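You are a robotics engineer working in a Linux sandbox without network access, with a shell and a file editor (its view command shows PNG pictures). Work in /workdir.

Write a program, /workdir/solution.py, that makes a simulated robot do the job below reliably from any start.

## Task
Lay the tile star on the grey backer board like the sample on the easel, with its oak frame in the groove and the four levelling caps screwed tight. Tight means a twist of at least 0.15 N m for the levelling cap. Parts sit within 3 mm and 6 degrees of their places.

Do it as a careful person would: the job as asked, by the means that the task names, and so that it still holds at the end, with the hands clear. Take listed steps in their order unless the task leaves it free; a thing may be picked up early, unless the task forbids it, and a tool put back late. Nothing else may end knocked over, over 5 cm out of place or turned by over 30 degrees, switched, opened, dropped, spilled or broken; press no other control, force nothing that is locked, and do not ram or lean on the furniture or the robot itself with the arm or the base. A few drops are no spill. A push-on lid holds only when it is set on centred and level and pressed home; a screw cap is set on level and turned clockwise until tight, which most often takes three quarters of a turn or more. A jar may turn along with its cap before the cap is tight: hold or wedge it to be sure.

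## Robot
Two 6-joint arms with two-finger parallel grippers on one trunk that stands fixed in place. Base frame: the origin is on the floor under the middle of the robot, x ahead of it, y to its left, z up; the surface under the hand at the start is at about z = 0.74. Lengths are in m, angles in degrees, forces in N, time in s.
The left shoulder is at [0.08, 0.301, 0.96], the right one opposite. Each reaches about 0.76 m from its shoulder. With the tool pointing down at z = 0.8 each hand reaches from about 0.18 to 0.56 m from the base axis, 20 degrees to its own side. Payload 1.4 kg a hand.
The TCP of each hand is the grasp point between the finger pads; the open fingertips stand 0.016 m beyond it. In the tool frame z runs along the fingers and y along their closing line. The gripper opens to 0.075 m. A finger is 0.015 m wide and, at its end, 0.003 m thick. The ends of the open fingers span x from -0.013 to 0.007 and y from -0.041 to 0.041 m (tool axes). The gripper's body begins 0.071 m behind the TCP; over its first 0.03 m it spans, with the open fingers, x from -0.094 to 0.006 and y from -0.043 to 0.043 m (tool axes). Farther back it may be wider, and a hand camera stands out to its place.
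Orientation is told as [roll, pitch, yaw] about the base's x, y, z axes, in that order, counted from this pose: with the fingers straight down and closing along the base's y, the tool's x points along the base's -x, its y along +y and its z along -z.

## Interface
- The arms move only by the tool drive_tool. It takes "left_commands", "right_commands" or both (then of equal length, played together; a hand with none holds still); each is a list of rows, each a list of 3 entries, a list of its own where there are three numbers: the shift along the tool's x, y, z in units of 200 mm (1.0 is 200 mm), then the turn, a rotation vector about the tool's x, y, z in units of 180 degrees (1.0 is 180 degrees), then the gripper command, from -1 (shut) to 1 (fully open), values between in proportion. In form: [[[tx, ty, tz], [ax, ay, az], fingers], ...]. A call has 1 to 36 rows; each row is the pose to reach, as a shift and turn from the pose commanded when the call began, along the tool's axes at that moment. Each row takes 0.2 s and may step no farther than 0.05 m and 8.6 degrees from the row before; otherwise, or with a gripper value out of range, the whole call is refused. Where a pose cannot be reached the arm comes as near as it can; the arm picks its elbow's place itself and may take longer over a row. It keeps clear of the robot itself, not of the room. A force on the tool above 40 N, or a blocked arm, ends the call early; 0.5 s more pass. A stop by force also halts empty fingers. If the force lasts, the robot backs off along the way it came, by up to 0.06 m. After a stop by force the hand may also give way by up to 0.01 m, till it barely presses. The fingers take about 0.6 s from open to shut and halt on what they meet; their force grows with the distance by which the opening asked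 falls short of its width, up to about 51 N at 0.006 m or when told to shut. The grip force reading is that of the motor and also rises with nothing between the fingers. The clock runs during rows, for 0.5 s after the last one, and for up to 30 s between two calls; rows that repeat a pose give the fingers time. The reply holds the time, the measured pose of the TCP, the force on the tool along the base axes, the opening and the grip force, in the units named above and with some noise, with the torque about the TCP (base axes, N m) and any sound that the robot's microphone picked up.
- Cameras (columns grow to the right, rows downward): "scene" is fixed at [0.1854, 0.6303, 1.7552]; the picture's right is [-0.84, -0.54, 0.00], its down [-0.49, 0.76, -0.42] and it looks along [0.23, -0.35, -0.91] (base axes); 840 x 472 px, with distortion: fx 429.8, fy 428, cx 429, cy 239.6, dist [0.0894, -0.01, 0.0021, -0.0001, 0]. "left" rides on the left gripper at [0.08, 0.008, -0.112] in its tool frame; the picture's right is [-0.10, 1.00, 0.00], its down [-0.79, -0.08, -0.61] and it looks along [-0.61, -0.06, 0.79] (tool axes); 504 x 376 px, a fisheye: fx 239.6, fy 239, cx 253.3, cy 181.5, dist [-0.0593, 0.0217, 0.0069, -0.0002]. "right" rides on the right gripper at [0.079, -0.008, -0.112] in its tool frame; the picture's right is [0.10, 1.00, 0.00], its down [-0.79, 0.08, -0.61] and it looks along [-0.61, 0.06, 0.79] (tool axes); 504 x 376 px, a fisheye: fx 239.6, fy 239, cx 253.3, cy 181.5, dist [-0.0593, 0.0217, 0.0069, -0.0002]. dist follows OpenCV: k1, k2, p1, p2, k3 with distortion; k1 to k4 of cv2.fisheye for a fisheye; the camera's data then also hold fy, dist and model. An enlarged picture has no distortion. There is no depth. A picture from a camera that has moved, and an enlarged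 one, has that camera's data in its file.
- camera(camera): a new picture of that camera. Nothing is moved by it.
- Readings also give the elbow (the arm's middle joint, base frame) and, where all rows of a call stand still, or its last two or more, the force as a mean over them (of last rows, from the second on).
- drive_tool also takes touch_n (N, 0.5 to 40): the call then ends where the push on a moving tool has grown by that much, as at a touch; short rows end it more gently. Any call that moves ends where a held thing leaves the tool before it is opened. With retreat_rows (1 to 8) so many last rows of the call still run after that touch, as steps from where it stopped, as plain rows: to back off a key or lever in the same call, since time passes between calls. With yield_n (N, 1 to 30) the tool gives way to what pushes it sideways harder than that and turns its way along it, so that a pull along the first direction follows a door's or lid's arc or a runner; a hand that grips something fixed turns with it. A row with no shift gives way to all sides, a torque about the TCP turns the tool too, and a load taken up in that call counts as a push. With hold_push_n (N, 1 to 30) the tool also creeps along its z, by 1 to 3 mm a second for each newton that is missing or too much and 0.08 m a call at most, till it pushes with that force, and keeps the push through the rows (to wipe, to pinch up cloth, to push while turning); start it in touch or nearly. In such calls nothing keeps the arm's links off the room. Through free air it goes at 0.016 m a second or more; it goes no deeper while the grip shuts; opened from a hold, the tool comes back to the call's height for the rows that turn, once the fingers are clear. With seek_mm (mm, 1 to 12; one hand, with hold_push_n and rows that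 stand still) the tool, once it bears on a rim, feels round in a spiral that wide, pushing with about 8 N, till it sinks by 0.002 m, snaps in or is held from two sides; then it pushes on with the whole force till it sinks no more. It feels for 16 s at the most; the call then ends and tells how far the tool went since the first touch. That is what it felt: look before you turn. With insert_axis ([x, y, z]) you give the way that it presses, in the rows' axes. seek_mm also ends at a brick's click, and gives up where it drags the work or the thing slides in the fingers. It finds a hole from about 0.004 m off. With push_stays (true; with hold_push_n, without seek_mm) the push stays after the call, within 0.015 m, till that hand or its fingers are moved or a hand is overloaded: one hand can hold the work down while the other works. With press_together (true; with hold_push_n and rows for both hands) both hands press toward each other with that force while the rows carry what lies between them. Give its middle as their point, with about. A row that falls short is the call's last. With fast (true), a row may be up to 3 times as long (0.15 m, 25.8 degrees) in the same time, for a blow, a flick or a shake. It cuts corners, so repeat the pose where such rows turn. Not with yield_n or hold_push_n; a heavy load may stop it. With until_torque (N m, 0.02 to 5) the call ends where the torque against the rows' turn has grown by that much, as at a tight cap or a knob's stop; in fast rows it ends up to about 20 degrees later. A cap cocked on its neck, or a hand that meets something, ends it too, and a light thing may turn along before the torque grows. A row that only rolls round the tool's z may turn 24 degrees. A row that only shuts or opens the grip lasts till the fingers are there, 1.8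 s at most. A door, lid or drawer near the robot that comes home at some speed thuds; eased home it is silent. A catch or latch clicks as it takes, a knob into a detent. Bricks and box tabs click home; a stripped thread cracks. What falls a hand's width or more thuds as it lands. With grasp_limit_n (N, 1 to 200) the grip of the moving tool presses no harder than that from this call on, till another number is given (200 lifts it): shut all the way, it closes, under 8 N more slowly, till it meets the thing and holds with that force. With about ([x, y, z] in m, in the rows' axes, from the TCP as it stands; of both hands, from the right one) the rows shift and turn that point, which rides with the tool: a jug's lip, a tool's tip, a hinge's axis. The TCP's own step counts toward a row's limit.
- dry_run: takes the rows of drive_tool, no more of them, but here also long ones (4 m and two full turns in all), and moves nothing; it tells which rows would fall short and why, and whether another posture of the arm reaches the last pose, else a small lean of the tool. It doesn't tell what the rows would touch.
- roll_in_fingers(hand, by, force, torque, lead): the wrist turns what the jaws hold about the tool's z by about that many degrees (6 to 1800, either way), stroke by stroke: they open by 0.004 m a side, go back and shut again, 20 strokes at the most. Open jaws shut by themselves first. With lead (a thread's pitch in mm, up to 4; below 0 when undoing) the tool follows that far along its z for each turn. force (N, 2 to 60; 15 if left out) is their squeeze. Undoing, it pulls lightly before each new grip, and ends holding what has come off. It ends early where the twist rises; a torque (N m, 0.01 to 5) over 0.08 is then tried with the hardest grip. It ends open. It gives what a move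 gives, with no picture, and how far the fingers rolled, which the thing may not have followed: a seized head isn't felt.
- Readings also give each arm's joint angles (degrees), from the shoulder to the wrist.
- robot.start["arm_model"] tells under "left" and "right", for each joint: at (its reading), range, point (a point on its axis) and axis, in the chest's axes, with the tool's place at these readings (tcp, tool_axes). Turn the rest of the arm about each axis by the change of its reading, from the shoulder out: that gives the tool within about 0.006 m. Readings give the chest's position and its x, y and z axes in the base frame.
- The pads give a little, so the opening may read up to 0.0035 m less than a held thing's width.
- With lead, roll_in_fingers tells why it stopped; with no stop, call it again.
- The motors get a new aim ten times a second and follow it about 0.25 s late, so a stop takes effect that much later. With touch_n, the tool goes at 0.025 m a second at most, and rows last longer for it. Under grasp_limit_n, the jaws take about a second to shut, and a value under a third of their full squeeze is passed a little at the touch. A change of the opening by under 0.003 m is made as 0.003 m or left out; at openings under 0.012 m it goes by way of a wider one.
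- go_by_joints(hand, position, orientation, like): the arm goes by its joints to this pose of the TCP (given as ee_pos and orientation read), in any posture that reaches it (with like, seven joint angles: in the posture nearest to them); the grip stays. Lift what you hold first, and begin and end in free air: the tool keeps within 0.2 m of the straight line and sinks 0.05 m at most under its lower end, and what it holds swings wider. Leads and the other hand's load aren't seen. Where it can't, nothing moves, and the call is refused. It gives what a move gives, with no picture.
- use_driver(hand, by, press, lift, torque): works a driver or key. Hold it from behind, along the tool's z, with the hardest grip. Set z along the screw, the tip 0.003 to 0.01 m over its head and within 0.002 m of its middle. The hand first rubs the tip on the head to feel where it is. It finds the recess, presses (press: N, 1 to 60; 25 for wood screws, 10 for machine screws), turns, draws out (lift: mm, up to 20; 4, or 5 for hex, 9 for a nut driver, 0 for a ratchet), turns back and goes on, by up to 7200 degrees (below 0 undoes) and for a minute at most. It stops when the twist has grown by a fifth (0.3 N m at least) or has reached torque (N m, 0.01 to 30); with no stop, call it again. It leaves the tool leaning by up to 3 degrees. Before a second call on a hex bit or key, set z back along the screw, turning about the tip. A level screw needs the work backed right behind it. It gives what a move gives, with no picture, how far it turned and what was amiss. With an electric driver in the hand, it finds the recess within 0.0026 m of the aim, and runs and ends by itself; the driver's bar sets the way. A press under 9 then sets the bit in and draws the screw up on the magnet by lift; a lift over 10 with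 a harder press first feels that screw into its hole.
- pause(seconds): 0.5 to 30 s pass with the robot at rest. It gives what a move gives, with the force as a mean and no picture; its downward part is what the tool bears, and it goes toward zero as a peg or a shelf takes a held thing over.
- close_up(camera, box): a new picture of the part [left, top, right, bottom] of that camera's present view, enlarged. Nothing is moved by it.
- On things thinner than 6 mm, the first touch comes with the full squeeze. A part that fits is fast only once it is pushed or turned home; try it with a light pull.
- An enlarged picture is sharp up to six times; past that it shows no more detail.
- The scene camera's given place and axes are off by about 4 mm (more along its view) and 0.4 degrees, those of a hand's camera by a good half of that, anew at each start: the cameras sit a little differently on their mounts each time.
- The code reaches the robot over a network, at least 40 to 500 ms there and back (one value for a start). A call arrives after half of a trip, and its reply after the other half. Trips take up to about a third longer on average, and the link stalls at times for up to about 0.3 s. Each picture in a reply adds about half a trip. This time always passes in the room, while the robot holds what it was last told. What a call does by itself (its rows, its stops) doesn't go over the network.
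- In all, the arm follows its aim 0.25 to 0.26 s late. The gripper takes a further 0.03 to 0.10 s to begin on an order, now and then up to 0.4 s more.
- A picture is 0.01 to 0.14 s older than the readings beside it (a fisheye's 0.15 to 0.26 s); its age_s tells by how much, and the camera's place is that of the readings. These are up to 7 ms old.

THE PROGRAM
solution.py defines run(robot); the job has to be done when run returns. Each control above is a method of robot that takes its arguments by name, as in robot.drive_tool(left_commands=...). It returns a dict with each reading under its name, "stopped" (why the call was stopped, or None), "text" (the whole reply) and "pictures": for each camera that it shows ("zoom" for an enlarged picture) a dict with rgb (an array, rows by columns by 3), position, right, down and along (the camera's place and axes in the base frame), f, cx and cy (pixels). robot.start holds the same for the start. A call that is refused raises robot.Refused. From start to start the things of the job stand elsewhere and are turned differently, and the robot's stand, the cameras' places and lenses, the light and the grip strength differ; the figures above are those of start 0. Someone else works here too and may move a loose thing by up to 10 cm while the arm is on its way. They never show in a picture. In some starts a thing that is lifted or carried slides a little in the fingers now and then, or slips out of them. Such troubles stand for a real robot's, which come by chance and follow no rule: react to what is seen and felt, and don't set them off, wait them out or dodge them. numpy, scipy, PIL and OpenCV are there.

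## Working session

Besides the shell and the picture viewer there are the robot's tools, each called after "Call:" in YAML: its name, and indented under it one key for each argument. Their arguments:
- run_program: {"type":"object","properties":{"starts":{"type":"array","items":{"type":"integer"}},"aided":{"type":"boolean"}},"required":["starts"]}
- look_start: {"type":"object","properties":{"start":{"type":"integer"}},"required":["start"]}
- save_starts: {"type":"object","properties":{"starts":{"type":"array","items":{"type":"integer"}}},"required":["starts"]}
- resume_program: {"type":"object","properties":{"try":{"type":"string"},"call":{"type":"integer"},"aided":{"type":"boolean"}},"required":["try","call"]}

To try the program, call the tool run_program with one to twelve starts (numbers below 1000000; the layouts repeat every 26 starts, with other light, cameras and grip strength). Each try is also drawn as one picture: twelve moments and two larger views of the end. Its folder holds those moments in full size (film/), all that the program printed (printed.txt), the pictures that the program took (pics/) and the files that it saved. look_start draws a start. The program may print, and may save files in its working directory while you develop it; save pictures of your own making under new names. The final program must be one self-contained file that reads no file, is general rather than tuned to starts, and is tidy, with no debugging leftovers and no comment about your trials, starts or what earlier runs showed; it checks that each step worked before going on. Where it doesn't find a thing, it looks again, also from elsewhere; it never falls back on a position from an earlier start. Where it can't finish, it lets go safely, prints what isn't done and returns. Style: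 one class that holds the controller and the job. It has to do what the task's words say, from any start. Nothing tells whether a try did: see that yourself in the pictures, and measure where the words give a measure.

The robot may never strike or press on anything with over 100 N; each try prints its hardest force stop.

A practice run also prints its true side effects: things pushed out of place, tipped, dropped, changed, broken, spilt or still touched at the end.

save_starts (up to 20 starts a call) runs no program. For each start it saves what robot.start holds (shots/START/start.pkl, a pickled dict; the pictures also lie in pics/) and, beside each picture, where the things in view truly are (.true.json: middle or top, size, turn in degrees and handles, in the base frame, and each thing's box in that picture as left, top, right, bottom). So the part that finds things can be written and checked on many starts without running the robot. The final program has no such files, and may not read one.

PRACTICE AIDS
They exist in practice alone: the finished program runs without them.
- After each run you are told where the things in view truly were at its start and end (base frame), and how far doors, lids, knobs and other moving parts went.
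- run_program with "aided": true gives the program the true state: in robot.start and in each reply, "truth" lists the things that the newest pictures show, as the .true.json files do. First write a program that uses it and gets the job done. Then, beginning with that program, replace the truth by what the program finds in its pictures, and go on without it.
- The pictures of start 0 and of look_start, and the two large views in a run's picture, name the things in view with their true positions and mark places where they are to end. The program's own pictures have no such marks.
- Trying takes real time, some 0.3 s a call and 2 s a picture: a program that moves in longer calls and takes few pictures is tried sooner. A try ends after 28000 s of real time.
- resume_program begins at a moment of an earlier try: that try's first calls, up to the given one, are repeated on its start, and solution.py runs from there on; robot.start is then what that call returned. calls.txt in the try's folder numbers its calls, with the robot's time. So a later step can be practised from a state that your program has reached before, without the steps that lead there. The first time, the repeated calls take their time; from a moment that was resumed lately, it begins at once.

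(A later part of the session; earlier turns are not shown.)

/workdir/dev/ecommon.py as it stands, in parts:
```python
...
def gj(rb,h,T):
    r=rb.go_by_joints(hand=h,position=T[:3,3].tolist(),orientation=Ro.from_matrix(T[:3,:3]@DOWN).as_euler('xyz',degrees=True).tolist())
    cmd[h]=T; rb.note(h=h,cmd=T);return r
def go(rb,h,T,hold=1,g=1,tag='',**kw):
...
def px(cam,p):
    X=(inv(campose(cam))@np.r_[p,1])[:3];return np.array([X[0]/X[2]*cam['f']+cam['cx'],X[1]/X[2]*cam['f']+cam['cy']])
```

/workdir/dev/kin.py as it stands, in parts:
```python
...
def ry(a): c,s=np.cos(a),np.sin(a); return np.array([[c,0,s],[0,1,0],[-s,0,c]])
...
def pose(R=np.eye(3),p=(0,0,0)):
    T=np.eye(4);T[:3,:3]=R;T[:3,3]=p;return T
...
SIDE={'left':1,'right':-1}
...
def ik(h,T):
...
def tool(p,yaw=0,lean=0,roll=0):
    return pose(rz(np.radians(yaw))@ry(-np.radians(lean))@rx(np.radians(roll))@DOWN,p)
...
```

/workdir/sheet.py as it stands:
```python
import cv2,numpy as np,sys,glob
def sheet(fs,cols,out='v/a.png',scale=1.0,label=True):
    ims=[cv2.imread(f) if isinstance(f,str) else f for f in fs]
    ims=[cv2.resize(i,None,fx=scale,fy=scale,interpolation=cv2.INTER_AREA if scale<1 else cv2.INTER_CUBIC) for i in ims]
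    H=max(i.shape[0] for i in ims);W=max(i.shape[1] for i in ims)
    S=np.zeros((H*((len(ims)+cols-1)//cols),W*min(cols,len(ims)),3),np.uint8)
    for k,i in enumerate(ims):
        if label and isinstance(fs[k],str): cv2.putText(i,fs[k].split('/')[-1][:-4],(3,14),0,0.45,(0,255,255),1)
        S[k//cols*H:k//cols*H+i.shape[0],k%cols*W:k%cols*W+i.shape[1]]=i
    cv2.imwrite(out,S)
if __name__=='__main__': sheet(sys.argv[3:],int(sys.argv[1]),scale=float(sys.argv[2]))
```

Call:
run_program:
  starts: [1,2,4,5,6,10,13,14,17,21,22,24]

```text
start 1: the program ran to its end; ended at 26 s after 20 calls; force stops 0; side effects: none; picture: runs/008_start1/film.png
truly, at the start (base frame, m): blue and white tile middle [0.496, 0.186, 0.745], turned -150.0 degrees; green and white tile middle [0.444, -0.431, 0.745], turned -164.0 degrees; oak frame strip middle [0.526, 0.399, 0.752], turned -176.0 degrees; blue and white tile middle [0.568, 0.305, 0.745], turned -58.0 degrees; green and white tile middle [0.369, -0.165, 0.745], turned -116.0 degrees; oak frame strip middle [0.714, -0.311, 0.752], turned -140.0 degrees; blue and white tile middle [0.671, -0.006, 0.745], turned -2.0 degrees; green and white tile middle [0.644, -0.181, 0.745], turned -143.0 degrees; oak frame strip middle [0.652, 0.179, 0.752], turned -13.0 degrees; blue and white tile middle [0.347, 0.119, 0.745], turned 110.0 degrees; green and white tile middle [0.334, -0.464, 0.745], turned 169.0 degrees; oak frame strip middle [0.532, -0.316, 0.752], turned -87.0 degrees; levelling cap middle [0.405, 0.258, 0.751], turned 115.0 degrees; levelling cap middle [0.375, -0.309, 0.751], turned -12.0 degrees; levelling cap middle [0.341, 0.347, 0.751], turned -102.0 degrees; levelling cap middle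 [0.593, -0.457, 0.751], turned -91.0 degrees
truly, at the end (base frame, m): blue and white tile middle [0.496, 0.186, 0.745], turned -150.0 degrees; green and white tile middle [0.444, -0.431, 0.745], turned -164.0 degrees; oak frame strip middle [0.526, 0.399, 0.752], turned -176.0 degrees; blue and white tile middle [0.568, 0.305, 0.745], turned -58.0 degrees; green and white tile middle [0.369, -0.165, 0.745], turned -116.0 degrees; oak frame strip middle [0.714, -0.311, 0.752], turned -140.0 degrees; blue and white tile middle [0.671, -0.006, 0.745], turned -2.0 degrees; green and white tile middle [0.644, -0.181, 0.745], turned -143.0 degrees; oak frame strip middle [0.652, 0.179, 0.752], turned -13.0 degrees; blue and white tile middle [0.347, 0.119, 0.745], turned 110.0 degrees; green and white tile middle [0.334, -0.464, 0.745], turned 169.0 degrees; oak frame strip middle [0.532, -0.316, 0.752], turned -87.0 degrees; levelling cap middle [0.405, 0.258, 0.751], turned 115.0 degrees; levelling cap middle [0.375, -0.309, 0.751], turned -12.0 degrees; levelling cap middle [0.341, 0.347, 0.751], turned -102.0 degrees; levelling cap middle [0.593, -0.457, 0.751], turned -91.0 degrees

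start 2: the program ran to its end; ended at 20 s after 20 calls; force stops 0; side effects: none; picture: runs/008_start2/film.png
truly, at the start (base frame, m): blue and white tile middle [0.425, 0.371, 0.745], turned 33.0 degrees; green and white tile middle [0.295, -0.182, 0.745], turned 19.0 degrees; oak frame strip middle [0.443, 0.196, 0.752], turned -85.0 degrees; blue and white tile middle [0.269, -0.03, 0.745], turned 108.0 degrees; green and white tile middle [0.523, -0.26, 0.745], turned 135.0 degrees; oak frame strip middle [0.413, -0.545, 0.752], turned -26.0 degrees; blue and white tile middle [0.751, 0.12, 0.745], turned -132.0 degrees; green and white tile middle [0.383, -0.269, 0.745], turned 177.0 degrees; oak frame strip middle [0.544, 0.134, 0.752], turned -100.0 degrees; blue and white tile middle [0.359, 0.244, 0.745], turned 46.0 degrees; green and white tile middle [0.53, -0.396, 0.745], turned -55.0 degrees; oak frame strip middle [0.647, -0.3, 0.752], turned -69.0 degrees; levelling cap middle [0.407, 0.062, 0.751], turned 154.0 degrees; levelling cap middle [0.61, -0.449, 0.751], turned 139.0 degrees; levelling cap middle [0.331, 0.368, 0.751], turned 55.0 degrees; levelling cap middle [0.286, -0.49, 0.751], turned -13.0 degrees
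truly, at the end (base frame, m): blue and white tile middle [0.425, 0.371, 0.745], turned 33.0 degrees; green and white tile middle [0.295, -0.182, 0.745], turned 19.0 degrees; oak frame strip middle [0.443, 0.196, 0.752], turned -85.0 degrees; blue and white tile middle [0.269, -0.03, 0.745], turned 108.0 degrees; green and white tile middle [0.523, -0.26, 0.745], turned 135.0 degrees; oak frame strip middle [0.413, -0.545, 0.752], turned -26.0 degrees; blue and white tile middle [0.751, 0.12, 0.745], turned -132.0 degrees; green and white tile middle [0.383, -0.269, 0.745], turned 177.0 degrees; oak frame strip middle [0.544, 0.134, 0.752], turned -100.0 degrees; blue and white tile middle [0.359, 0.244, 0.745], turned 46.0 degrees; green and white tile middle [0.53, -0.396, 0.745], turned -55.0 degrees; oak frame strip middle [0.647, -0.3, 0.752], turned -69.0 degrees; levelling cap middle [0.407, 0.062, 0.751], turned 154.0 degrees; levelling cap middle [0.61, -0.449, 0.751], turned 139.0 degrees; levelling cap middle [0.331, 0.368, 0.751], turned 55.0 degrees; levelling cap middle [0.286, -0.49, 0.751], turned -13.0 degrees

start 4: the program ran to its end; ended at 23 s after 20 calls; force stops 0; side effects: none; picture: runs/008_start4/film.png
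truly, at the start (base frame, m): blue and white tile middle [0.384, 0.159, 0.745], turned -96.0 degrees; green and white tile middle [0.758, -0.355, 0.745], turned 156.0 degrees; oak frame strip middle [0.531, 0.169, 0.752], turned 164.0 degrees; blue and white tile middle [0.395, 0.023, 0.745], turned -52.0 degrees; green and white tile middle [0.643, -0.539, 0.745], turned -130.0 degrees; oak frame strip middle [0.525, -0.365, 0.752], turned 78.0 degrees; blue and white tile middle [0.566, 0.261, 0.745], turned 41.0 degrees; green and white tile middle [0.389, -0.132, 0.745], turned -54.0 degrees; oak frame strip middle [0.696, 0.075, 0.752], turned 178.0 degrees; blue and white tile middle [0.45, 0.29, 0.745], turned -154.0 degrees; green and white tile middle [0.722, -0.222, 0.745], turned 175.0 degrees; oak frame strip middle [0.597, -0.325, 0.752], turned -93.0 degrees; levelling cap middle [0.508, 0.393, 0.751], turned 85.0 degrees; levelling cap middle [0.408, -0.284, 0.751], turned 157.0 degrees; levelling cap middle [0.78, 0.205, 0.751], turned 73.0 degrees; levelling cap middle [0.375, -0.215, 0.751], turned -114.0 degrees
truly, at the end (base frame, m): blue and white tile middle [0.384, 0.159, 0.745], turned -96.0 degrees; green and white tile middle [0.758, -0.355, 0.745], turned 156.0 degrees; oak frame strip middle [0.531, 0.169, 0.752], turned 164.0 degrees; blue and white tile middle [0.395, 0.023, 0.745], turned -52.0 degrees; green and white tile middle [0.643, -0.539, 0.745], turned -130.0 degrees; oak frame strip middle [0.525, -0.365, 0.752], turned 78.0 degrees; blue and white tile middle [0.566, 0.261, 0.745], turned 41.0 degrees; green and white tile middle [0.389, -0.132, 0.745], turned -54.0 degrees; oak frame strip middle [0.696, 0.075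, 0.752], turned 178.0 degrees; blue and white tile middle [0.45, 0.29, 0.745], turned -154.0 degrees; green and white tile middle [0.722, -0.222, 0.745], turned 175.0 degrees; oak frame strip middle [0.597, -0.325, 0.752], turned -93.0 degrees; levelling cap middle [0.508, 0.393, 0.751], turned 85.0 degrees; levelling cap middle [0.408, -0.284, 0.751], turned 157.0 degrees; levelling cap middle [0.78, 0.205, 0.751], turned 73.0 degrees; levelling cap middle [0.375, -0.215, 0.751], turned -114.0 degrees

start 5: the program ran to its end; ended at 20 s after 20 calls; force stops 0; side effects: none; picture: runs/008_start5/film.png
truly, at the start (base frame, m): blue and white tile middle [0.472, 0.15, 0.745], turned -146.0 degrees; green and white tile middle [0.483, -0.206, 0.745], turned -125.0 degrees; oak frame strip middle [0.599, 0.274, 0.752], turned -90.0 degrees; blue and white tile middle [0.44, 0.292, 0.745], turned -12.0 degrees; green and white tile middle [0.545, -0.425, 0.745], turned -75.0 degrees; oak frame strip middle [0.716, -0.346, 0.752], turned 75.0 degrees; blue and white tile middle [0.371, 0.083, 0.745], turned -71.0 degrees; green and white tile middle [0.503, -0.552, 0.745], turned 95.0 degrees; oak frame strip middle [0.797, 0.214, 0.752], turned -91.0 degrees; blue and white tile middle [0.527, 0.302, 0.745], turned -159.0 degrees; green and white tile middle [0.39, -0.085, 0.745], turned -11.0 degrees; oak frame strip middle [0.57, -0.324, 0.752], turned -157.0 degrees; levelling cap middle [0.37, 0.433, 0.751], turned -93.0 degrees; levelling cap middle [0.388, -0.521, 0.751], turned -36.0 degrees; levelling cap middle [0.578, 0.421, 0.751], turned -99.0 degrees; levelling cap middle [0.419, -0.33, 0.751], turned -148.0 degrees
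truly, at the end (base frame, m): blue and white tile middle [0.472, 0.15, 0.745], turned -146.0 degrees; green and white tile middle [0.483, -0.206, 0.745], turned -125.0 degrees; oak frame strip middle [0.599, 0.274, 0.752], turned -90.0 degrees; blue and white tile middle [0.44, 0.292, 0.745], turned -12.0 degrees; green and white tile middle [0.545, -0.425, 0.745], turned -75.0 degrees; oak frame strip middle [0.716, -0.346, 0.752], turned 75.0 degrees; blue and white tile middle [0.371, 0.083, 0.745], turned -71.0 degrees; green and white tile middle [0.503, -0.552, 0.745], turned 95.0 degrees; oak frame strip middle [0.797, 0.214, 0.752], turned -91.0 degrees; blue and white tile middle [0.527, 0.302, 0.745], turned -159.0 degrees; green and white tile middle [0.39, -0.085, 0.745], turned -11.0 degrees; oak frame strip middle [0.57, -0.324, 0.752], turned -157.0 degrees; levelling cap middle [0.37, 0.433, 0.751], turned -93.0 degrees; levelling cap middle [0.388, -0.521, 0.751], turned -36.0 degrees; levelling cap middle [0.578, 0.421, 0.751], turned -99.0 degrees; levelling cap middle [0.419, -0.33, 0.751], turned -148.0 degrees

start 6: the program ran to its end; ended at 20 s after 20 calls; force stops 0; side effects: none; picture: runs/008_start6/film.png
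truly, at the start (base frame, m): blue and white tile middle [0.399, 0.101, 0.745], turned -67.0 degrees; green and white tile middle [0.677, -0.318, 0.745], turned 90.0 degrees; oak frame strip middle [0.589, 0.252, 0.752], turned -96.0 degrees; blue and white tile middle [0.48, 0.445, 0.745], turned -53.0 degrees; green and white tile middle [0.43, -0.2, 0.745], turned -173.0 degrees; oak frame strip middle [0.589, -0.23, 0.752], turned -85.0 degrees; blue and white tile middle [0.598, 0.464, 0.745], turned 175.0 degrees; green and white tile middle [0.565, -0.489, 0.745], turned 55.0 degrees; oak frame strip middle [0.753, 0.26, 0.752], turned 105.0 degrees; blue and white tile middle [0.393, 0.234, 0.745], turned -133.0 degrees; green and white tile middle [0.51, -0.315, 0.745], turned 13.0 degrees; oak frame strip middle [0.712, -0.116, 0.752], turned -95.0 degrees; levelling cap middle [0.515, 0.268, 0.751], turned -56.0 degrees; levelling cap middle [0.557, -0.404, 0.751], turned 49.0 degrees; levelling cap middle [0.393, 0.356, 0.751], turned 122.0 degrees; levelling cap middle [0.404, -0.299, 0.751], turned 148.0 degrees
truly, at the end (base frame, m): blue and white tile middle [0.399, 0.101, 0.745], turned -67.0 degrees; green and white tile middle [0.677, -0.318, 0.745], turned 90.0 degrees; oak frame strip middle [0.589, 0.252, 0.752], turned -96.0 degrees; blue and white tile middle [0.48, 0.445, 0.745], turned -53.0 degrees; green and white tile middle [0.43, -0.2, 0.745], turned -173.0 degrees; oak frame strip middle [0.589, -0.23, 0.752], turned -85.0 degrees; blue and white tile middle [0.598, 0.464, 0.745], turned 175.0 degrees; green and white tile middle [0.565, -0.489, 0.745], turned 55.0 degrees; oak frame strip middle [0.753, 0.26, 0.752], turned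 105.0 degrees; blue and white tile middle [0.393, 0.234, 0.745], turned -133.0 degrees; green and white tile middle [0.51, -0.315, 0.745], turned 13.0 degrees; oak frame strip middle [0.712, -0.116, 0.752], turned -95.0 degrees; levelling cap middle [0.515, 0.268, 0.751], turned -56.0 degrees; levelling cap middle [0.557, -0.404, 0.751], turned 49.0 degrees; levelling cap middle [0.393, 0.356, 0.751], turned 122.0 degrees; levelling cap middle [0.404, -0.299, 0.751], turned 148.0 degrees

start 10: the program ran to its end; ended at 22 s after 20 calls; force stops 0; side effects: none; picture: runs/008_start10/film.png
truly, at the start (base frame, m): blue and white tile middle [0.502, 0.404, 0.745], turned -6.0 degrees; green and white tile middle [0.421, -0.406, 0.745], turned 173.0 degrees; oak frame strip middle [0.569, 0.245, 0.752], turned -87.0 degrees; blue and white tile middle [0.369, 0.384, 0.745], turned 67.0 degrees; green and white tile middle [0.357, -0.221, 0.745], turned 10.0 degrees; oak frame strip middle [0.535, -0.341, 0.752], turned 90.0 degrees; blue and white tile middle [0.464, 0.14, 0.745], turned 83.0 degrees; green and white tile middle [0.506, -0.538, 0.745], turned 45.0 degrees; oak frame strip middle [0.631, 0.273, 0.752], turned -89.0 degrees; blue and white tile middle [0.696, 0.18, 0.745], turned -82.0 degrees; green and white tile middle [0.47, -0.32, 0.745], turned 107.0 degrees; oak frame strip middle [0.771, -0.261, 0.752], turned -26.0 degrees; levelling cap middle [0.365, 0.137, 0.751], turned 145.0 degrees; levelling cap middle [0.675, -0.356, 0.751], turned 147.0 degrees; levelling cap middle [0.381, 0.239, 0.751], turned 171.0 degrees; levelling cap middle [0.462, -0.213, 0.751], turned 160.0 degrees
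truly, at the end (base frame, m): blue and white tile middle [0.502, 0.404, 0.745], turned -6.0 degrees; green and white tile middle [0.421, -0.406, 0.745], turned 173.0 degrees; oak frame strip middle [0.569, 0.245, 0.752], turned -87.0 degrees; blue and white tile middle [0.369, 0.384, 0.745], turned 67.0 degrees; green and white tile middle [0.357, -0.221, 0.745], turned 10.0 degrees; oak frame strip middle [0.535, -0.341, 0.752], turned 90.0 degrees; blue and white tile middle [0.464, 0.14, 0.745], turned 83.0 degrees; green and white tile middle [0.506, -0.538, 0.745], turned 45.0 degrees; oak frame strip middle [0.631, 0.273, 0.752], turned -89.0 degrees; blue and white tile middle [0.696, 0.18, 0.745], turned -82.0 degrees; green and white tile middle [0.47, -0.32, 0.745], turned 107.0 degrees; oak frame strip middle [0.771, -0.261, 0.752], turned -26.0 degrees; levelling cap middle [0.365, 0.137, 0.751], turned 145.0 degrees; levelling cap middle [0.675, -0.356, 0.751], turned 147.0 degrees; levelling cap middle [0.381, 0.239, 0.751], turned 171.0 degrees; levelling cap middle [0.462, -0.213, 0.751], turned 160.0 degrees

start 13: the program ran to its end; ended at 21 s after 20 calls; force stops 0; side effects: none; picture: runs/008_start13/film.png
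truly, at the start (base frame, m): blue and white tile middle [0.361, -0.174, 0.745], turned 2.0 degrees; green and white tile middle [0.5, -0.267, 0.745], turned -87.0 degrees; oak frame strip middle [0.581, 0.25, 0.752], turned 91.0 degrees; blue and white tile middle [0.467, 0.331, 0.745], turned -106.0 degrees; green and white tile middle [0.492, -0.512, 0.745], turned 9.0 degrees; oak frame strip middle [0.555, -0.26, 0.752], turned -90.0 degrees; blue and white tile middle [0.57, 0.432, 0.745], turned -105.0 degrees; green and white tile middle [0.691, -0.221, 0.745], turned 17.0 degrees; oak frame strip middle [0.638, 0.232, 0.752], turned -96.0 degrees; blue and white tile middle [0.354, 0.095, 0.745], turned 169.0 degrees; green and white tile middle [0.345, -0.046, 0.745], turned -73.0 degrees; oak frame strip middle [0.596, -0.359, 0.752], turned -95.0 degrees; levelling cap middle [0.347, 0.197, 0.751], turned 4.0 degrees; levelling cap middle [0.476, -0.148, 0.751], turned 24.0 degrees; levelling cap middle [0.758, 0.182, 0.751], turned 63.0 degrees; levelling cap middle [0.426, -0.403, 0.751], turned 68.0 degrees
truly, at the end (base frame, m): blue and white tile middle [0.361, -0.174, 0.745], turned 2.0 degrees; green and white tile middle [0.5, -0.267, 0.745], turned -87.0 degrees; oak frame strip middle [0.581, 0.25, 0.752], turned 91.0 degrees; blue and white tile middle [0.467, 0.331, 0.745], turned -106.0 degrees; green and white tile middle [0.492, -0.512, 0.745], turned 9.0 degrees; oak frame strip middle [0.555, -0.26, 0.752], turned -90.0 degrees; blue and white tile middle [0.57, 0.432, 0.745], turned -105.0 degrees; green and white tile middle [0.691, -0.221, 0.745], turned 17.0 degrees; oak frame strip middle [0.638, 0.232, 0.752], turned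 -96.0 degrees; blue and white tile middle [0.354, 0.095, 0.745], turned 169.0 degrees; green and white tile middle [0.345, -0.046, 0.745], turned -73.0 degrees; oak frame strip middle [0.596, -0.359, 0.752], turned -95.0 degrees; levelling cap middle [0.347, 0.197, 0.751], turned 4.0 degrees; levelling cap middle [0.476, -0.148, 0.751], turned 24.0 degrees; levelling cap middle [0.758, 0.182, 0.751], turned 63.0 degrees; levelling cap middle [0.426, -0.403, 0.751], turned 68.0 degrees

start 14: the program ran to its end; ended at 22 s after 20 calls; force stops 0; side effects: none; picture: runs/008_start14/film.png
truly, at the start (base frame, m): blue and white tile middle [0.362, 0.115, 0.745], turned -152.0 degrees; green and white tile middle [0.385, -0.499, 0.745], turned -38.0 degrees; oak frame strip middle [0.544, 0.133, 0.752], turned -85.0 degrees; blue and white tile middle [0.429, 0.295, 0.745], turned 160.0 degrees; green and white tile middle [0.367, -0.273, 0.745], turned -64.0 degrees; oak frame strip middle [0.528, -0.332, 0.752], turned -110.0 degrees; blue and white tile middle [0.344, -0.081, 0.745], turned 46.0 degrees; green and white tile middle [0.438, -0.38, 0.745], turned 89.0 degrees; oak frame strip middle [0.656, 0.024, 0.752], turned 101.0 degrees; blue and white tile middle [0.749, 0.174, 0.745], turned 8.0 degrees; green and white tile middle [0.707, -0.454, 0.745], turned 166.0 degrees; oak frame strip middle [0.699, -0.329, 0.752], turned 47.0 degrees; levelling cap middle [0.527, 0.435, 0.751], turned 149.0 degrees; levelling cap middle [0.343, -0.411, 0.751], turned -132.0 degrees; levelling cap middle [0.449, 0.185, 0.751], turned -53.0 degrees; levelling cap middle [0.621, -0.571, 0.751], turned 40.0 degrees
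truly, at the end (base frame, m): blue and white tile middle [0.362, 0.115, 0.745], turned -152.0 degrees; green and white tile middle [0.385, -0.499, 0.745], turned -38.0 degrees; oak frame strip middle [0.544, 0.133, 0.752], turned -85.0 degrees; blue and white tile middle [0.429, 0.295, 0.745], turned 160.0 degrees; green and white tile middle [0.367, -0.273, 0.745], turned -64.0 degrees; oak frame strip middle [0.528, -0.332, 0.752], turned -110.0 degrees; blue and white tile middle [0.344, -0.081, 0.745], turned 46.0 degrees; green and white tile middle [0.438, -0.38, 0.745], turned 89.0 degrees; oak frame strip middle [0.656, 0.024, 0.752], turned 101.0 degrees; blue and white tile middle [0.749, 0.174, 0.745], turned 8.0 degrees; green and white tile middle [0.707, -0.454, 0.745], turned 166.0 degrees; oak frame strip middle [0.699, -0.329, 0.752], turned 47.0 degrees; levelling cap middle [0.527, 0.435, 0.751], turned 149.0 degrees; levelling cap middle [0.343, -0.411, 0.751], turned -132.0 degrees; levelling cap middle [0.449, 0.185, 0.751], turned -53.0 degrees; levelling cap middle [0.621, -0.571, 0.751], turned 40.0 degrees

start 17: the program ran to its end; ended at 28 s after 20 calls; force stops 0; side effects: none; picture: runs/008_start17/film.png
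truly, at the start (base frame, m): blue and white tile middle [0.405, 0.102, 0.745], turned 174.0 degrees; green and white tile middle [0.44, -0.192, 0.745], turned -124.0 degrees; oak frame strip middle [0.619, 0.313, 0.752], turned 50.0 degrees; blue and white tile middle [0.404, 0.344, 0.745], turned -69.0 degrees; green and white tile middle [0.623, -0.18, 0.745], turned 12.0 degrees; oak frame strip middle [0.639, -0.477, 0.752], turned -2.0 degrees; blue and white tile middle [0.669, 0.187, 0.745], turned -80.0 degrees; green and white tile middle [0.689, -0.309, 0.745], turned -27.0 degrees; oak frame strip middle [0.749, 0.266, 0.752], turned -75.0 degrees; blue and white tile middle [0.424, 0.237, 0.745], turned -67.0 degrees; green and white tile middle [0.401, -0.459, 0.745], turned 159.0 degrees; oak frame strip middle [0.496, -0.382, 0.752], turned -171.0 degrees; levelling cap middle [0.514, 0.232, 0.751], turned -172.0 degrees; levelling cap middle [0.366, -0.259, 0.751], turned -84.0 degrees; levelling cap middle [0.486, 0.498, 0.751], turned -4.0 degrees; levelling cap middle [0.516, -0.278, 0.751], turned -81.0 degrees
truly, at the end (base frame, m): blue and white tile middle [0.405, 0.102, 0.745], turned 174.0 degrees; green and white tile middle [0.44, -0.192, 0.745], turned -124.0 degrees; oak frame strip middle [0.619, 0.313, 0.752], turned 50.0 degrees; blue and white tile middle [0.404, 0.344, 0.745], turned -69.0 degrees; green and white tile middle [0.623, -0.18, 0.745], turned 12.0 degrees; oak frame strip middle [0.639, -0.477, 0.752], turned -2.0 degrees; blue and white tile middle [0.669, 0.187, 0.745], turned -80.0 degrees; green and white tile middle [0.689, -0.309, 0.745], turned -27.0 degrees; oak frame strip middle [0.749, 0.266,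 0.752], turned -75.0 degrees; blue and white tile middle [0.424, 0.237, 0.745], turned -67.0 degrees; green and white tile middle [0.401, -0.459, 0.745], turned 159.0 degrees; oak frame strip middle [0.496, -0.382, 0.752], turned -171.0 degrees; levelling cap middle [0.514, 0.232, 0.751], turned -172.0 degrees; levelling cap middle [0.366, -0.259, 0.751], turned -84.0 degrees; levelling cap middle [0.486, 0.498, 0.751], turned -4.0 degrees; levelling cap middle [0.516, -0.278, 0.751], turned -81.0 degrees

start 21: the program ran to its end; ended at 23 s after 20 calls; force stops 0; side effects: none; picture: runs/008_start21/film.png
truly, at the start (base frame, m): blue and white tile middle [0.325, 0.121, 0.745], turned 84.0 degrees; green and white tile middle [0.422, -0.408, 0.745], turned -129.0 degrees; oak frame strip middle [0.481, 0.174, 0.752], turned -87.0 degrees; blue and white tile middle [0.386, 0.227, 0.745], turned -130.0 degrees; green and white tile middle [0.312, -0.241, 0.745], turned 53.0 degrees; oak frame strip middle [0.514, -0.4, 0.752], turned -86.0 degrees; blue and white tile middle [0.733, 0.138, 0.745], turned -146.0 degrees; green and white tile middle [0.303, -0.364, 0.745], turned -153.0 degrees; oak frame strip middle [0.575, 0.143, 0.752], turned -126.0 degrees; blue and white tile middle [0.619, 0.318, 0.745], turned -51.0 degrees; green and white tile middle [0.384, -0.6, 0.745], turned -54.0 degrees; oak frame strip middle [0.669, -0.444, 0.752], turned 99.0 degrees; levelling cap middle [0.283, 0.252, 0.751], turned 124.0 degrees; levelling cap middle [0.395, -0.296, 0.751], turned 57.0 degrees; levelling cap middle [0.408, 0.089, 0.751], turned -13.0 degrees; levelling cap middle [0.656, -0.292, 0.751], turned -101.0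 degrees
truly, at the end (base frame, m): blue and white tile middle [0.325, 0.121, 0.745], turned 84.0 degrees; green and white tile middle [0.422, -0.408, 0.745], turned -129.0 degrees; oak frame strip middle [0.481, 0.174, 0.752], turned -87.0 degrees; blue and white tile middle [0.386, 0.227, 0.745], turned -130.0 degrees; green and white tile middle [0.312, -0.241, 0.745], turned 53.0 degrees; oak frame strip middle [0.514, -0.4, 0.752], turned -86.0 degrees; blue and white tile middle [0.733, 0.138, 0.745], turned -146.0 degrees; green and white tile middle [0.303, -0.364, 0.745], turned -153.0 degrees; oak frame strip middle [0.575, 0.143, 0.752], turned -126.0 degrees; blue and white tile middle [0.619, 0.318, 0.745], turned -51.0 degrees; green and white tile middle [0.384, -0.6, 0.745], turned -54.0 degrees; oak frame strip middle [0.669, -0.444, 0.752], turned 99.0 degrees; levelling cap middle [0.283, 0.252, 0.751], turned 124.0 degrees; levelling cap middle [0.395, -0.296, 0.751], turned 57.0 degrees; levelling cap middle [0.408, 0.089, 0.751], turned -13.0 degrees; levelling cap middle [0.656, -0.292, 0.751], turned -101.0 degrees

start 22: the program ran to its end; ended at 20 s after 20 calls; force stops 0; side effects: none; picture: runs/008_start22/film.png
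truly, at the start (base frame, m): blue and white tile middle [0.294, 0.092, 0.745], turned 26.0 degrees; green and white tile middle [0.295, -0.085, 0.745], turned 21.0 degrees; oak frame strip middle [0.465, 0.258, 0.752], turned 96.0 degrees; blue and white tile middle [0.342, 0.297, 0.745], turned -87.0 degrees; green and white tile middle [0.305, -0.38, 0.745], turned -77.0 degrees; oak frame strip middle [0.554, -0.233, 0.752], turned -58.0 degrees; blue and white tile middle [0.603, 0.307, 0.745], turned 178.0 degrees; green and white tile middle [0.282, 0.004, 0.745], turned -164.0 degrees; oak frame strip middle [0.627, 0.193, 0.752], turned -177.0 degrees; blue and white tile middle [0.367, 0.194, 0.745], turned 136.0 degrees; green and white tile middle [0.299, -0.223, 0.745], turned 44.0 degrees; oak frame strip middle [0.763, -0.223, 0.752], turned 111.0 degrees; levelling cap middle [0.392, 0.372, 0.751], turned -16.0 degrees; levelling cap middle [0.427, -0.434, 0.751], turned -30.0 degrees; levelling cap middle [0.53, 0.307, 0.751], turned 63.0 degrees; levelling cap middle [0.427, -0.364, 0.751], turned -37.0 degrees
truly, at the end (base frame, m): blue and white tile middle [0.294, 0.092, 0.745], turned 26.0 degrees; green and white tile middle [0.295, -0.085, 0.745], turned 21.0 degrees; oak frame strip middle [0.465, 0.258, 0.752], turned 96.0 degrees; blue and white tile middle [0.342, 0.297, 0.745], turned -87.0 degrees; green and white tile middle [0.305, -0.38, 0.745], turned -77.0 degrees; oak frame strip middle [0.554, -0.233, 0.752], turned -58.0 degrees; blue and white tile middle [0.603, 0.307, 0.745], turned 178.0 degrees; green and white tile middle [0.282, 0.004, 0.745], turned -164.0 degrees; oak frame strip middle [0.627, 0.193, 0.752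], turned -177.0 degrees; blue and white tile middle [0.367, 0.194, 0.745], turned 136.0 degrees; green and white tile middle [0.299, -0.223, 0.745], turned 44.0 degrees; oak frame strip middle [0.763, -0.223, 0.752], turned 111.0 degrees; levelling cap middle [0.392, 0.372, 0.751], turned -16.0 degrees; levelling cap middle [0.427, -0.434, 0.751], turned -30.0 degrees; levelling cap middle [0.53, 0.307, 0.751], turned 63.0 degrees; levelling cap middle [0.427, -0.364, 0.751], turned -37.0 degrees

start 24: the program ran to its end; ended at 23 s after 20 calls; force stops 0; side effects: none; picture: runs/008_start24/film.png
truly, at the start (base frame, m): blue and white tile middle [0.352, 0.153, 0.745], turned 63.0 degrees; green and white tile middle [0.492, -0.36, 0.745], turned 92.0 degrees; oak frame strip middle [0.443, 0.453, 0.752], turned 104.0 degrees; blue and white tile middle [0.536, 0.225, 0.745], turned 143.0 degrees; green and white tile middle [0.48, -0.202, 0.745], turned -164.0 degrees; oak frame strip middle [0.576, -0.305, 0.752], turned 177.0 degrees; blue and white tile middle [0.7, 0.188, 0.745], turned 140.0 degrees; green and white tile middle [0.358, -0.105, 0.745], turned 3.0 degrees; oak frame strip middle [0.453, 0.237, 0.752], turned -93.0 degrees; blue and white tile middle [0.634, 0.347, 0.745], turned 41.0 degrees; green and white tile middle [0.614, -0.415, 0.745], turned 63.0 degrees; oak frame strip middle [0.716, -0.203, 0.752], turned 143.0 degrees; levelling cap middle [0.396, 0.239, 0.751], turned 122.0 degrees; levelling cap middle [0.347, -0.235, 0.751], turned -39.0 degrees; levelling cap middle [0.625, 0.201, 0.751], turned -9.0 degrees; levelling cap middle [0.504, -0.437, 0.751], turned 80.0 degrees
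truly, at the end (base frame, m): blue and white tile middle [0.352, 0.153, 0.745], turned 63.0 degrees; green and white tile middle [0.492, -0.36, 0.745], turned 92.0 degrees; oak frame strip middle [0.443, 0.453, 0.752], turned 104.0 degrees; blue and white tile middle [0.536, 0.225, 0.745], turned 143.0 degrees; green and white tile middle [0.48, -0.202, 0.745], turned -164.0 degrees; oak frame strip middle [0.576, -0.305, 0.752], turned 177.0 degrees; blue and white tile middle [0.7, 0.188, 0.745], turned 140.0 degrees; green and white tile middle [0.358, -0.105, 0.745], turned 3.0 degrees; oak frame strip middle [0.453, 0.237, 0.752], turned -93.0 degrees; blue and white tile middle [0.634, 0.347, 0.745], turned 41.0 degrees; green and white tile middle [0.614, -0.415, 0.745], turned 63.0 degrees; oak frame strip middle [0.716, -0.203, 0.752], turned 143.0 degrees; levelling cap middle [0.396, 0.239, 0.751], turned 122.0 degrees; levelling cap middle [0.347, -0.235, 0.751], turned -39.0 degrees; levelling cap middle [0.625, 0.201, 0.751], turned -9.0 degrees; levelling cap middle [0.504, -0.437, 0.751], turned 80.0 degrees
```

```bash
cd /workdir; ls -d runs/*; python3 sheet.py 4 0.55 runs/0{08,09,1?}_*/pics/*_zoom.png; python3 - <<'EOF'
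from dev.tools import *
fs=[]
for d in sorted(glob.glob('runs/*'))[-12:]:
    fs.append(sorted(glob.glob(d+'/pics/*zoom.png'))[1])
sheet(fs,3,scale=0.65)
sheet(sorted(glob.glob(d+'/pics/*zoom.png'))[2:],4,'v/b.png',scale=0.8)
EOF
```

```text
runs/002_start1
runs/004_start9
runs/005_start9
runs/006_start11
runs/007_start11
runs/008_start1
runs/008_start10
runs/008_start13
runs/008_start14
runs/008_start17
runs/008_start2
runs/008_start21
runs/008_start22
runs/008_start24
runs/008_start4
runs/008_start5
runs/008_start6[ WARN:0@1.477] global loadsave.cpp:275 findDecoder imread_('runs/009_*/pics/*_zoom.png'): can't open/read file: check file path/integrity
[ WARN:0@1.477] global loadsave.cpp:275 findDecoder imread_('runs/01?_*/pics/*_zoom.png'): can't open/read file: check file path/integrity
Traceback (most recent call last):
  File "/workdir/sheet.py", line 11, in <module>
    if __name__=='__main__': sheet(sys.argv[3:],int(sys.argv[1]),scale=float(sys.argv[2]))
                             ~~~~~^^^^^^^^^^^^^^^^^^^^^^^^^^^^^^^^^^^^^^^^^^^^^^^^^^^^^^^^
  File "/workdir/sheet.py", line 4, in sheet
    ims=[cv2.resize(i,None,fx=scale,fy=scale,interpolation=cv2.INTER_AREA if scale<1 else cv2.INTER_CUBIC) for i in ims]
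         ~~~~~~~~~~^^^^^^^^^^^^^^^^^^^^^^^^^^^^^^^^^^^^^^^^^^^^^^^^^^^^^^^^^^^^^^^^^^^^^^^^^^^^^^^^^^^^^^^
cv2.error: OpenCV(4.12.0) /io/opencv/modules/imgproc/src/resize.cpp:4208: error: (-215:Assertion failed) !ssize.empty() in function 'resize'
```

View /workdir/v/a.png

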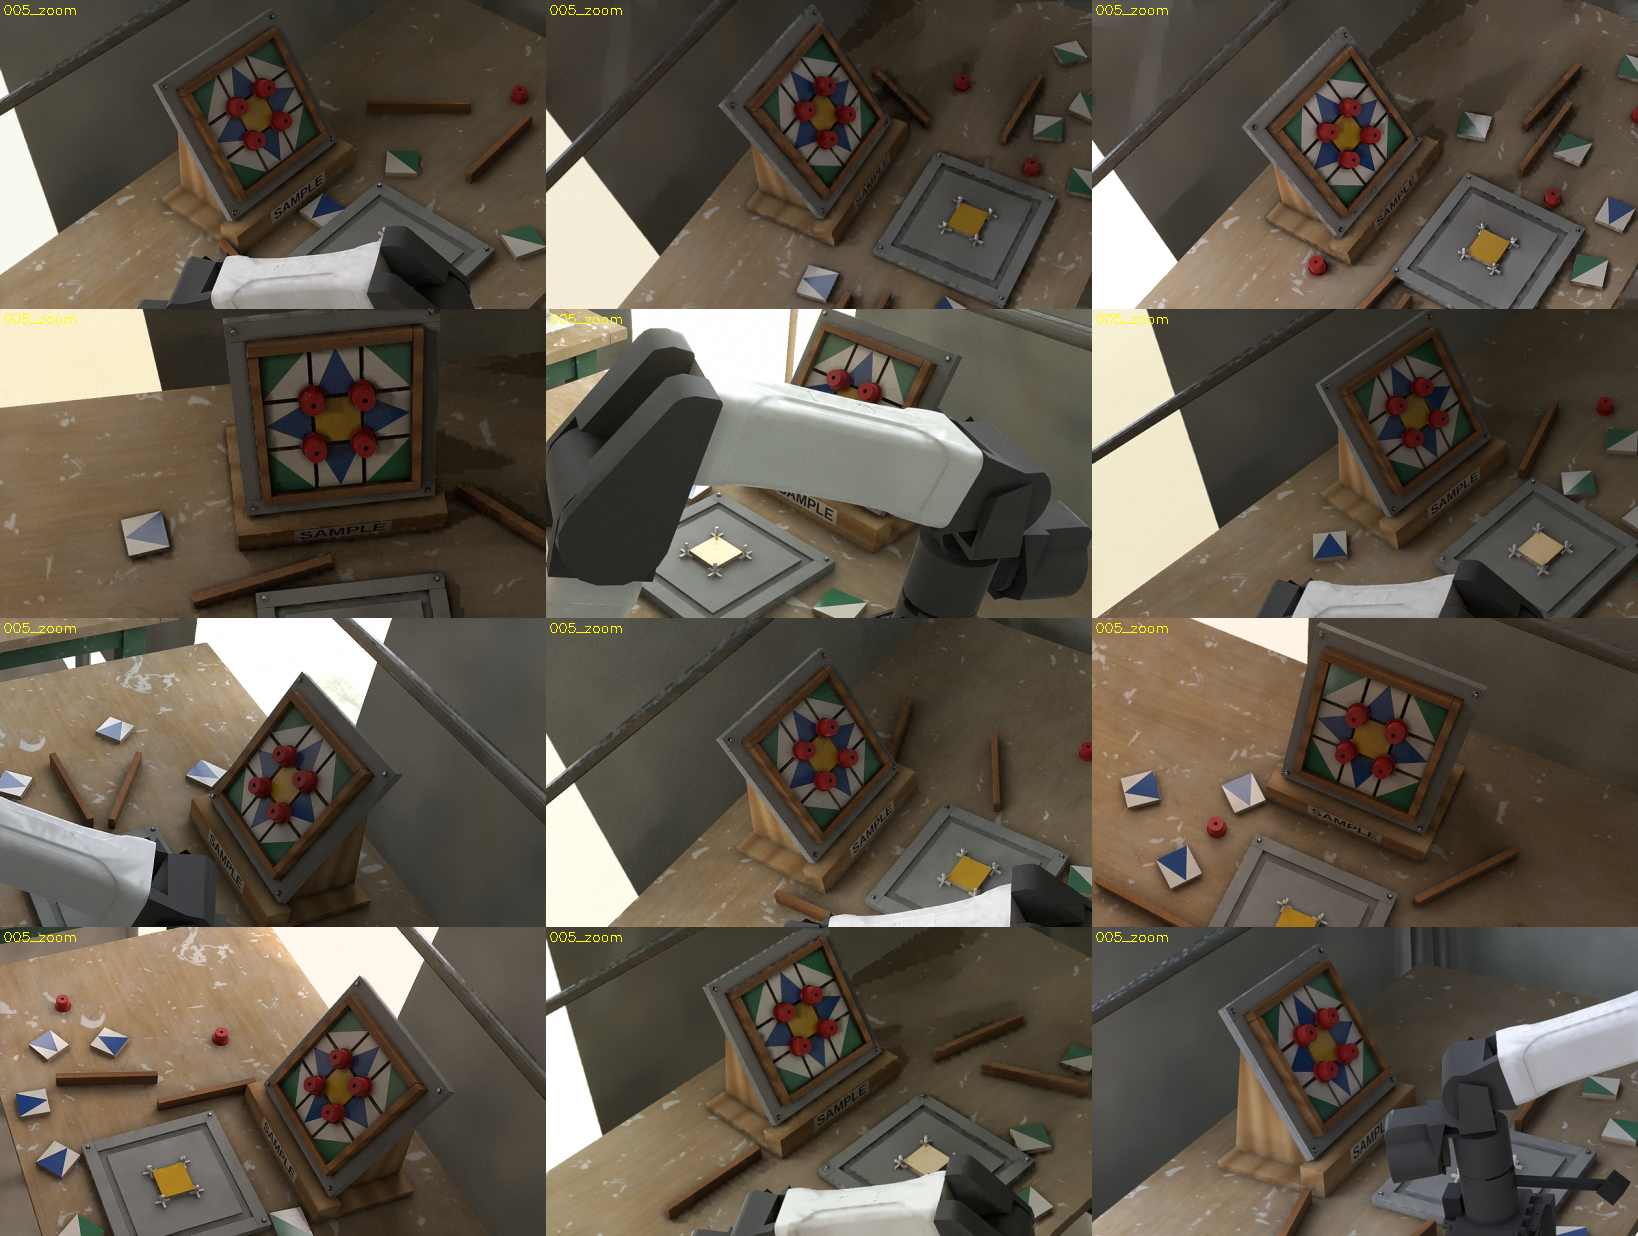

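View /workdir/v/b.png

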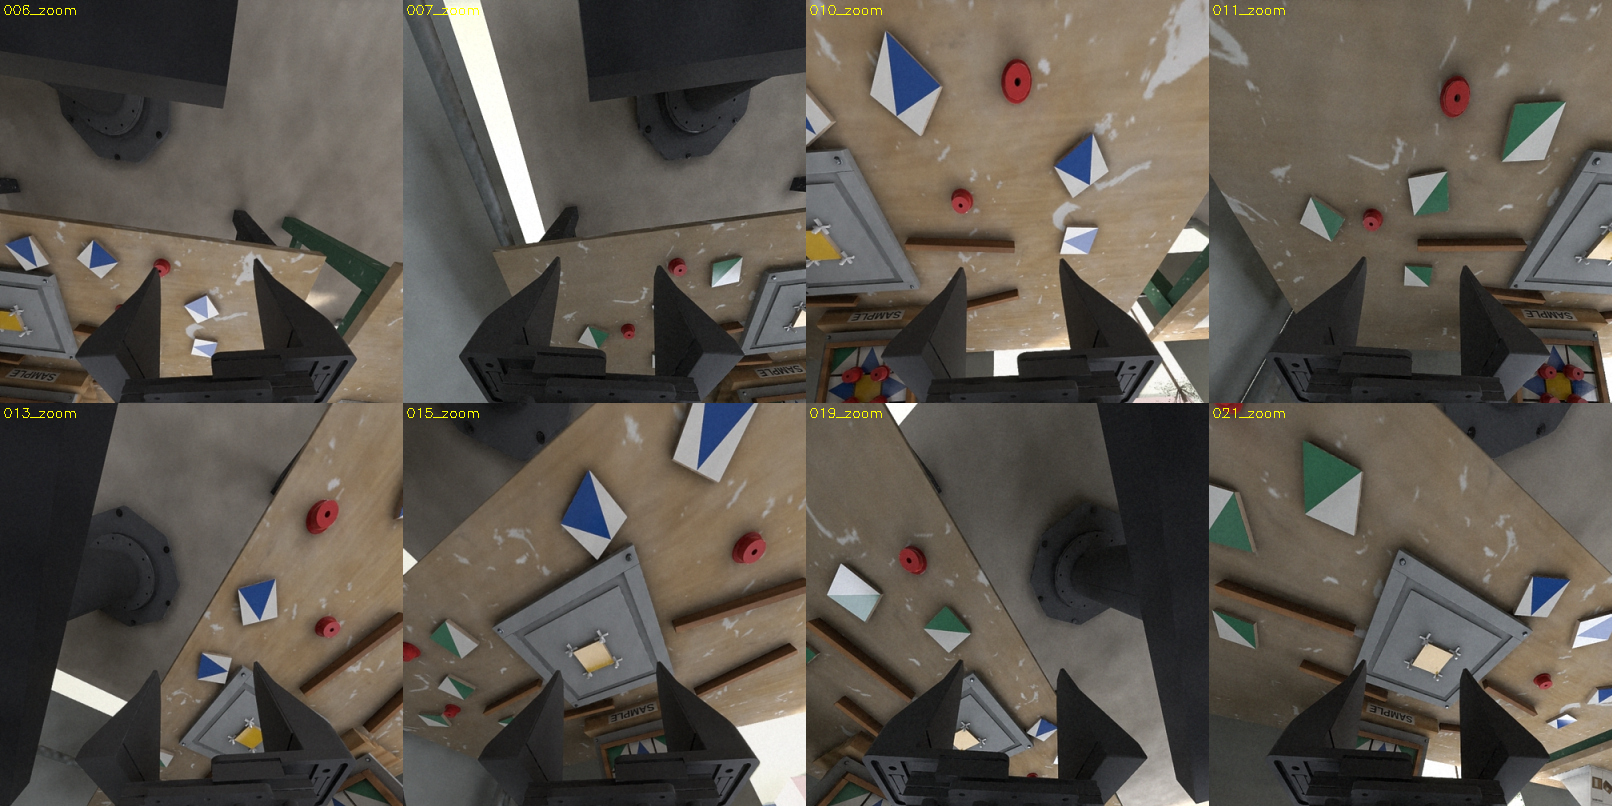

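```bash
cd /workdir
python3 - <<'EOF'
from dev.tools import *
ims=[]
for s,b in[(14,(330,0,690,320)),(24,(290,0,610,340)),(10,(250,0,560,340)),(21,(300,70,630,430)),(4,(390,70,720,430)),(13,(220,20,550,360))]:
    im=cv2.imread(sorted(glob.glob(f'runs/008_start{s}/pics/*zoom.png'))[1])[b[1]:b[3],b[0]:b[2]]
    ims.append(cv2.resize((255*(im/255.)**0.6).astype(np.uint8),None,fx=1.6,fy=1.6,interpolation=cv2.INTER_CUBIC))
sheet(ims,3)
EOF
```

```text
(no output)
```

View /workdir/v/a.png

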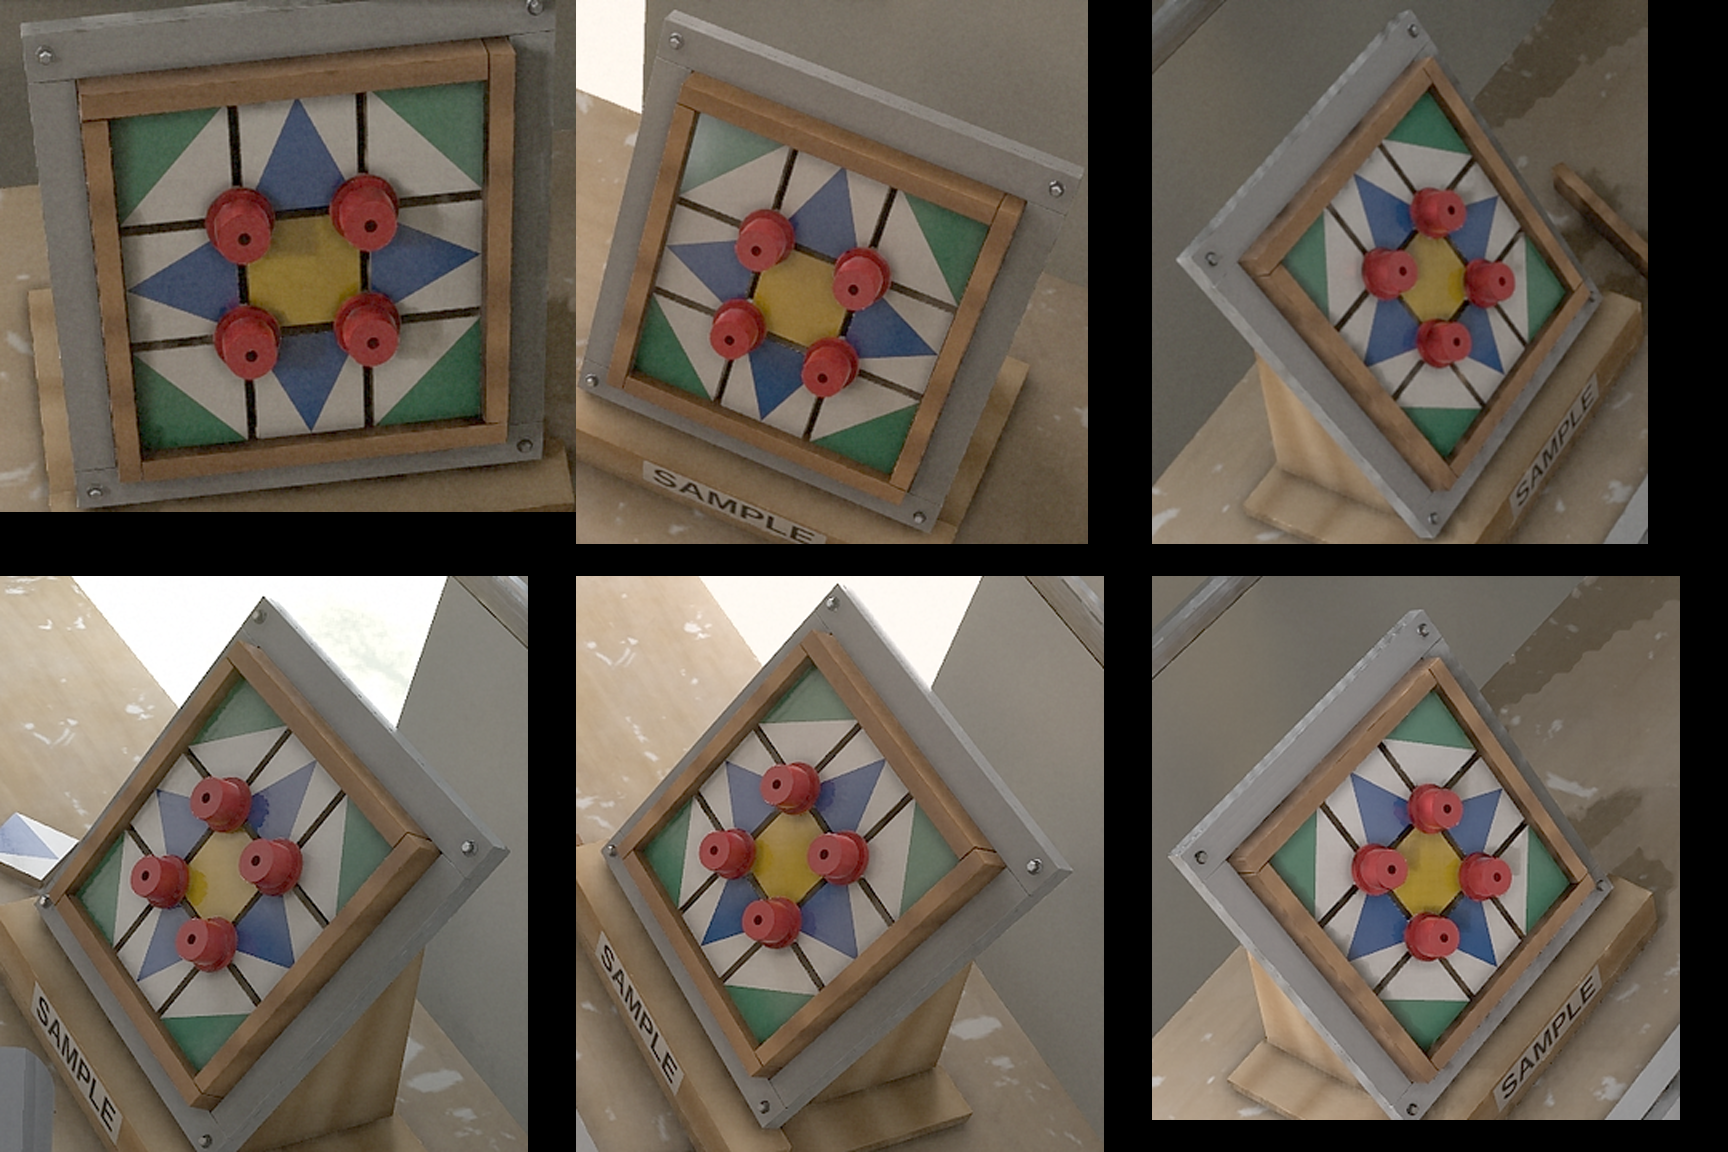

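```bash
cd /workdir
cat > dev/e5.py <<'EOF'
def main(rb):
    home={h:tool([0.28,0.42*SIDE[h],0.96]) for h in SIDE}
    for h in SIDE: gj(rb,h,home[h])
    h='left'
    sc=rb.start['pictures']['scene'];p=np.array([0.40,0.45,0.92])
    d=p-sc['position'];d/=np.linalg.norm(d)
    z=np.array([0,0,-1.]);z-=d*(z@d);z/=np.linalg.norm(z)
    for k,(R,g) in enumerate([(np.array([np.cross(-d,z),-d,z]).T,-1),(np.array([-d,np.cross(z,-d),z]).T,-0.2),(np.array([d,np.cross(z,d),z]).T,1)]):
        T=pose(R,p);T[:3,:3]=T[:3,:3]@ry(0.0)
        print(np.degrees(ik(h,T)))
        r=go(rb,h,T,g=g,hold=3)
        u=px(sc,p);rb.close_up(camera='scene',box=[int(u[0]-70),int(u[1]-50),int(u[0]+70),int(u[1]+30)])
        u=px(sc,p-0.1*z);rb.close_up(camera='scene',box=[int(u[0]-200),int(max(0,u[1]-150)),int(u[0]+200),int(u[1]+110)])
EOF
cat dev/kin.py dev/ecommon.py dev/e5.py > solution.py
```

```text
(no output)
```

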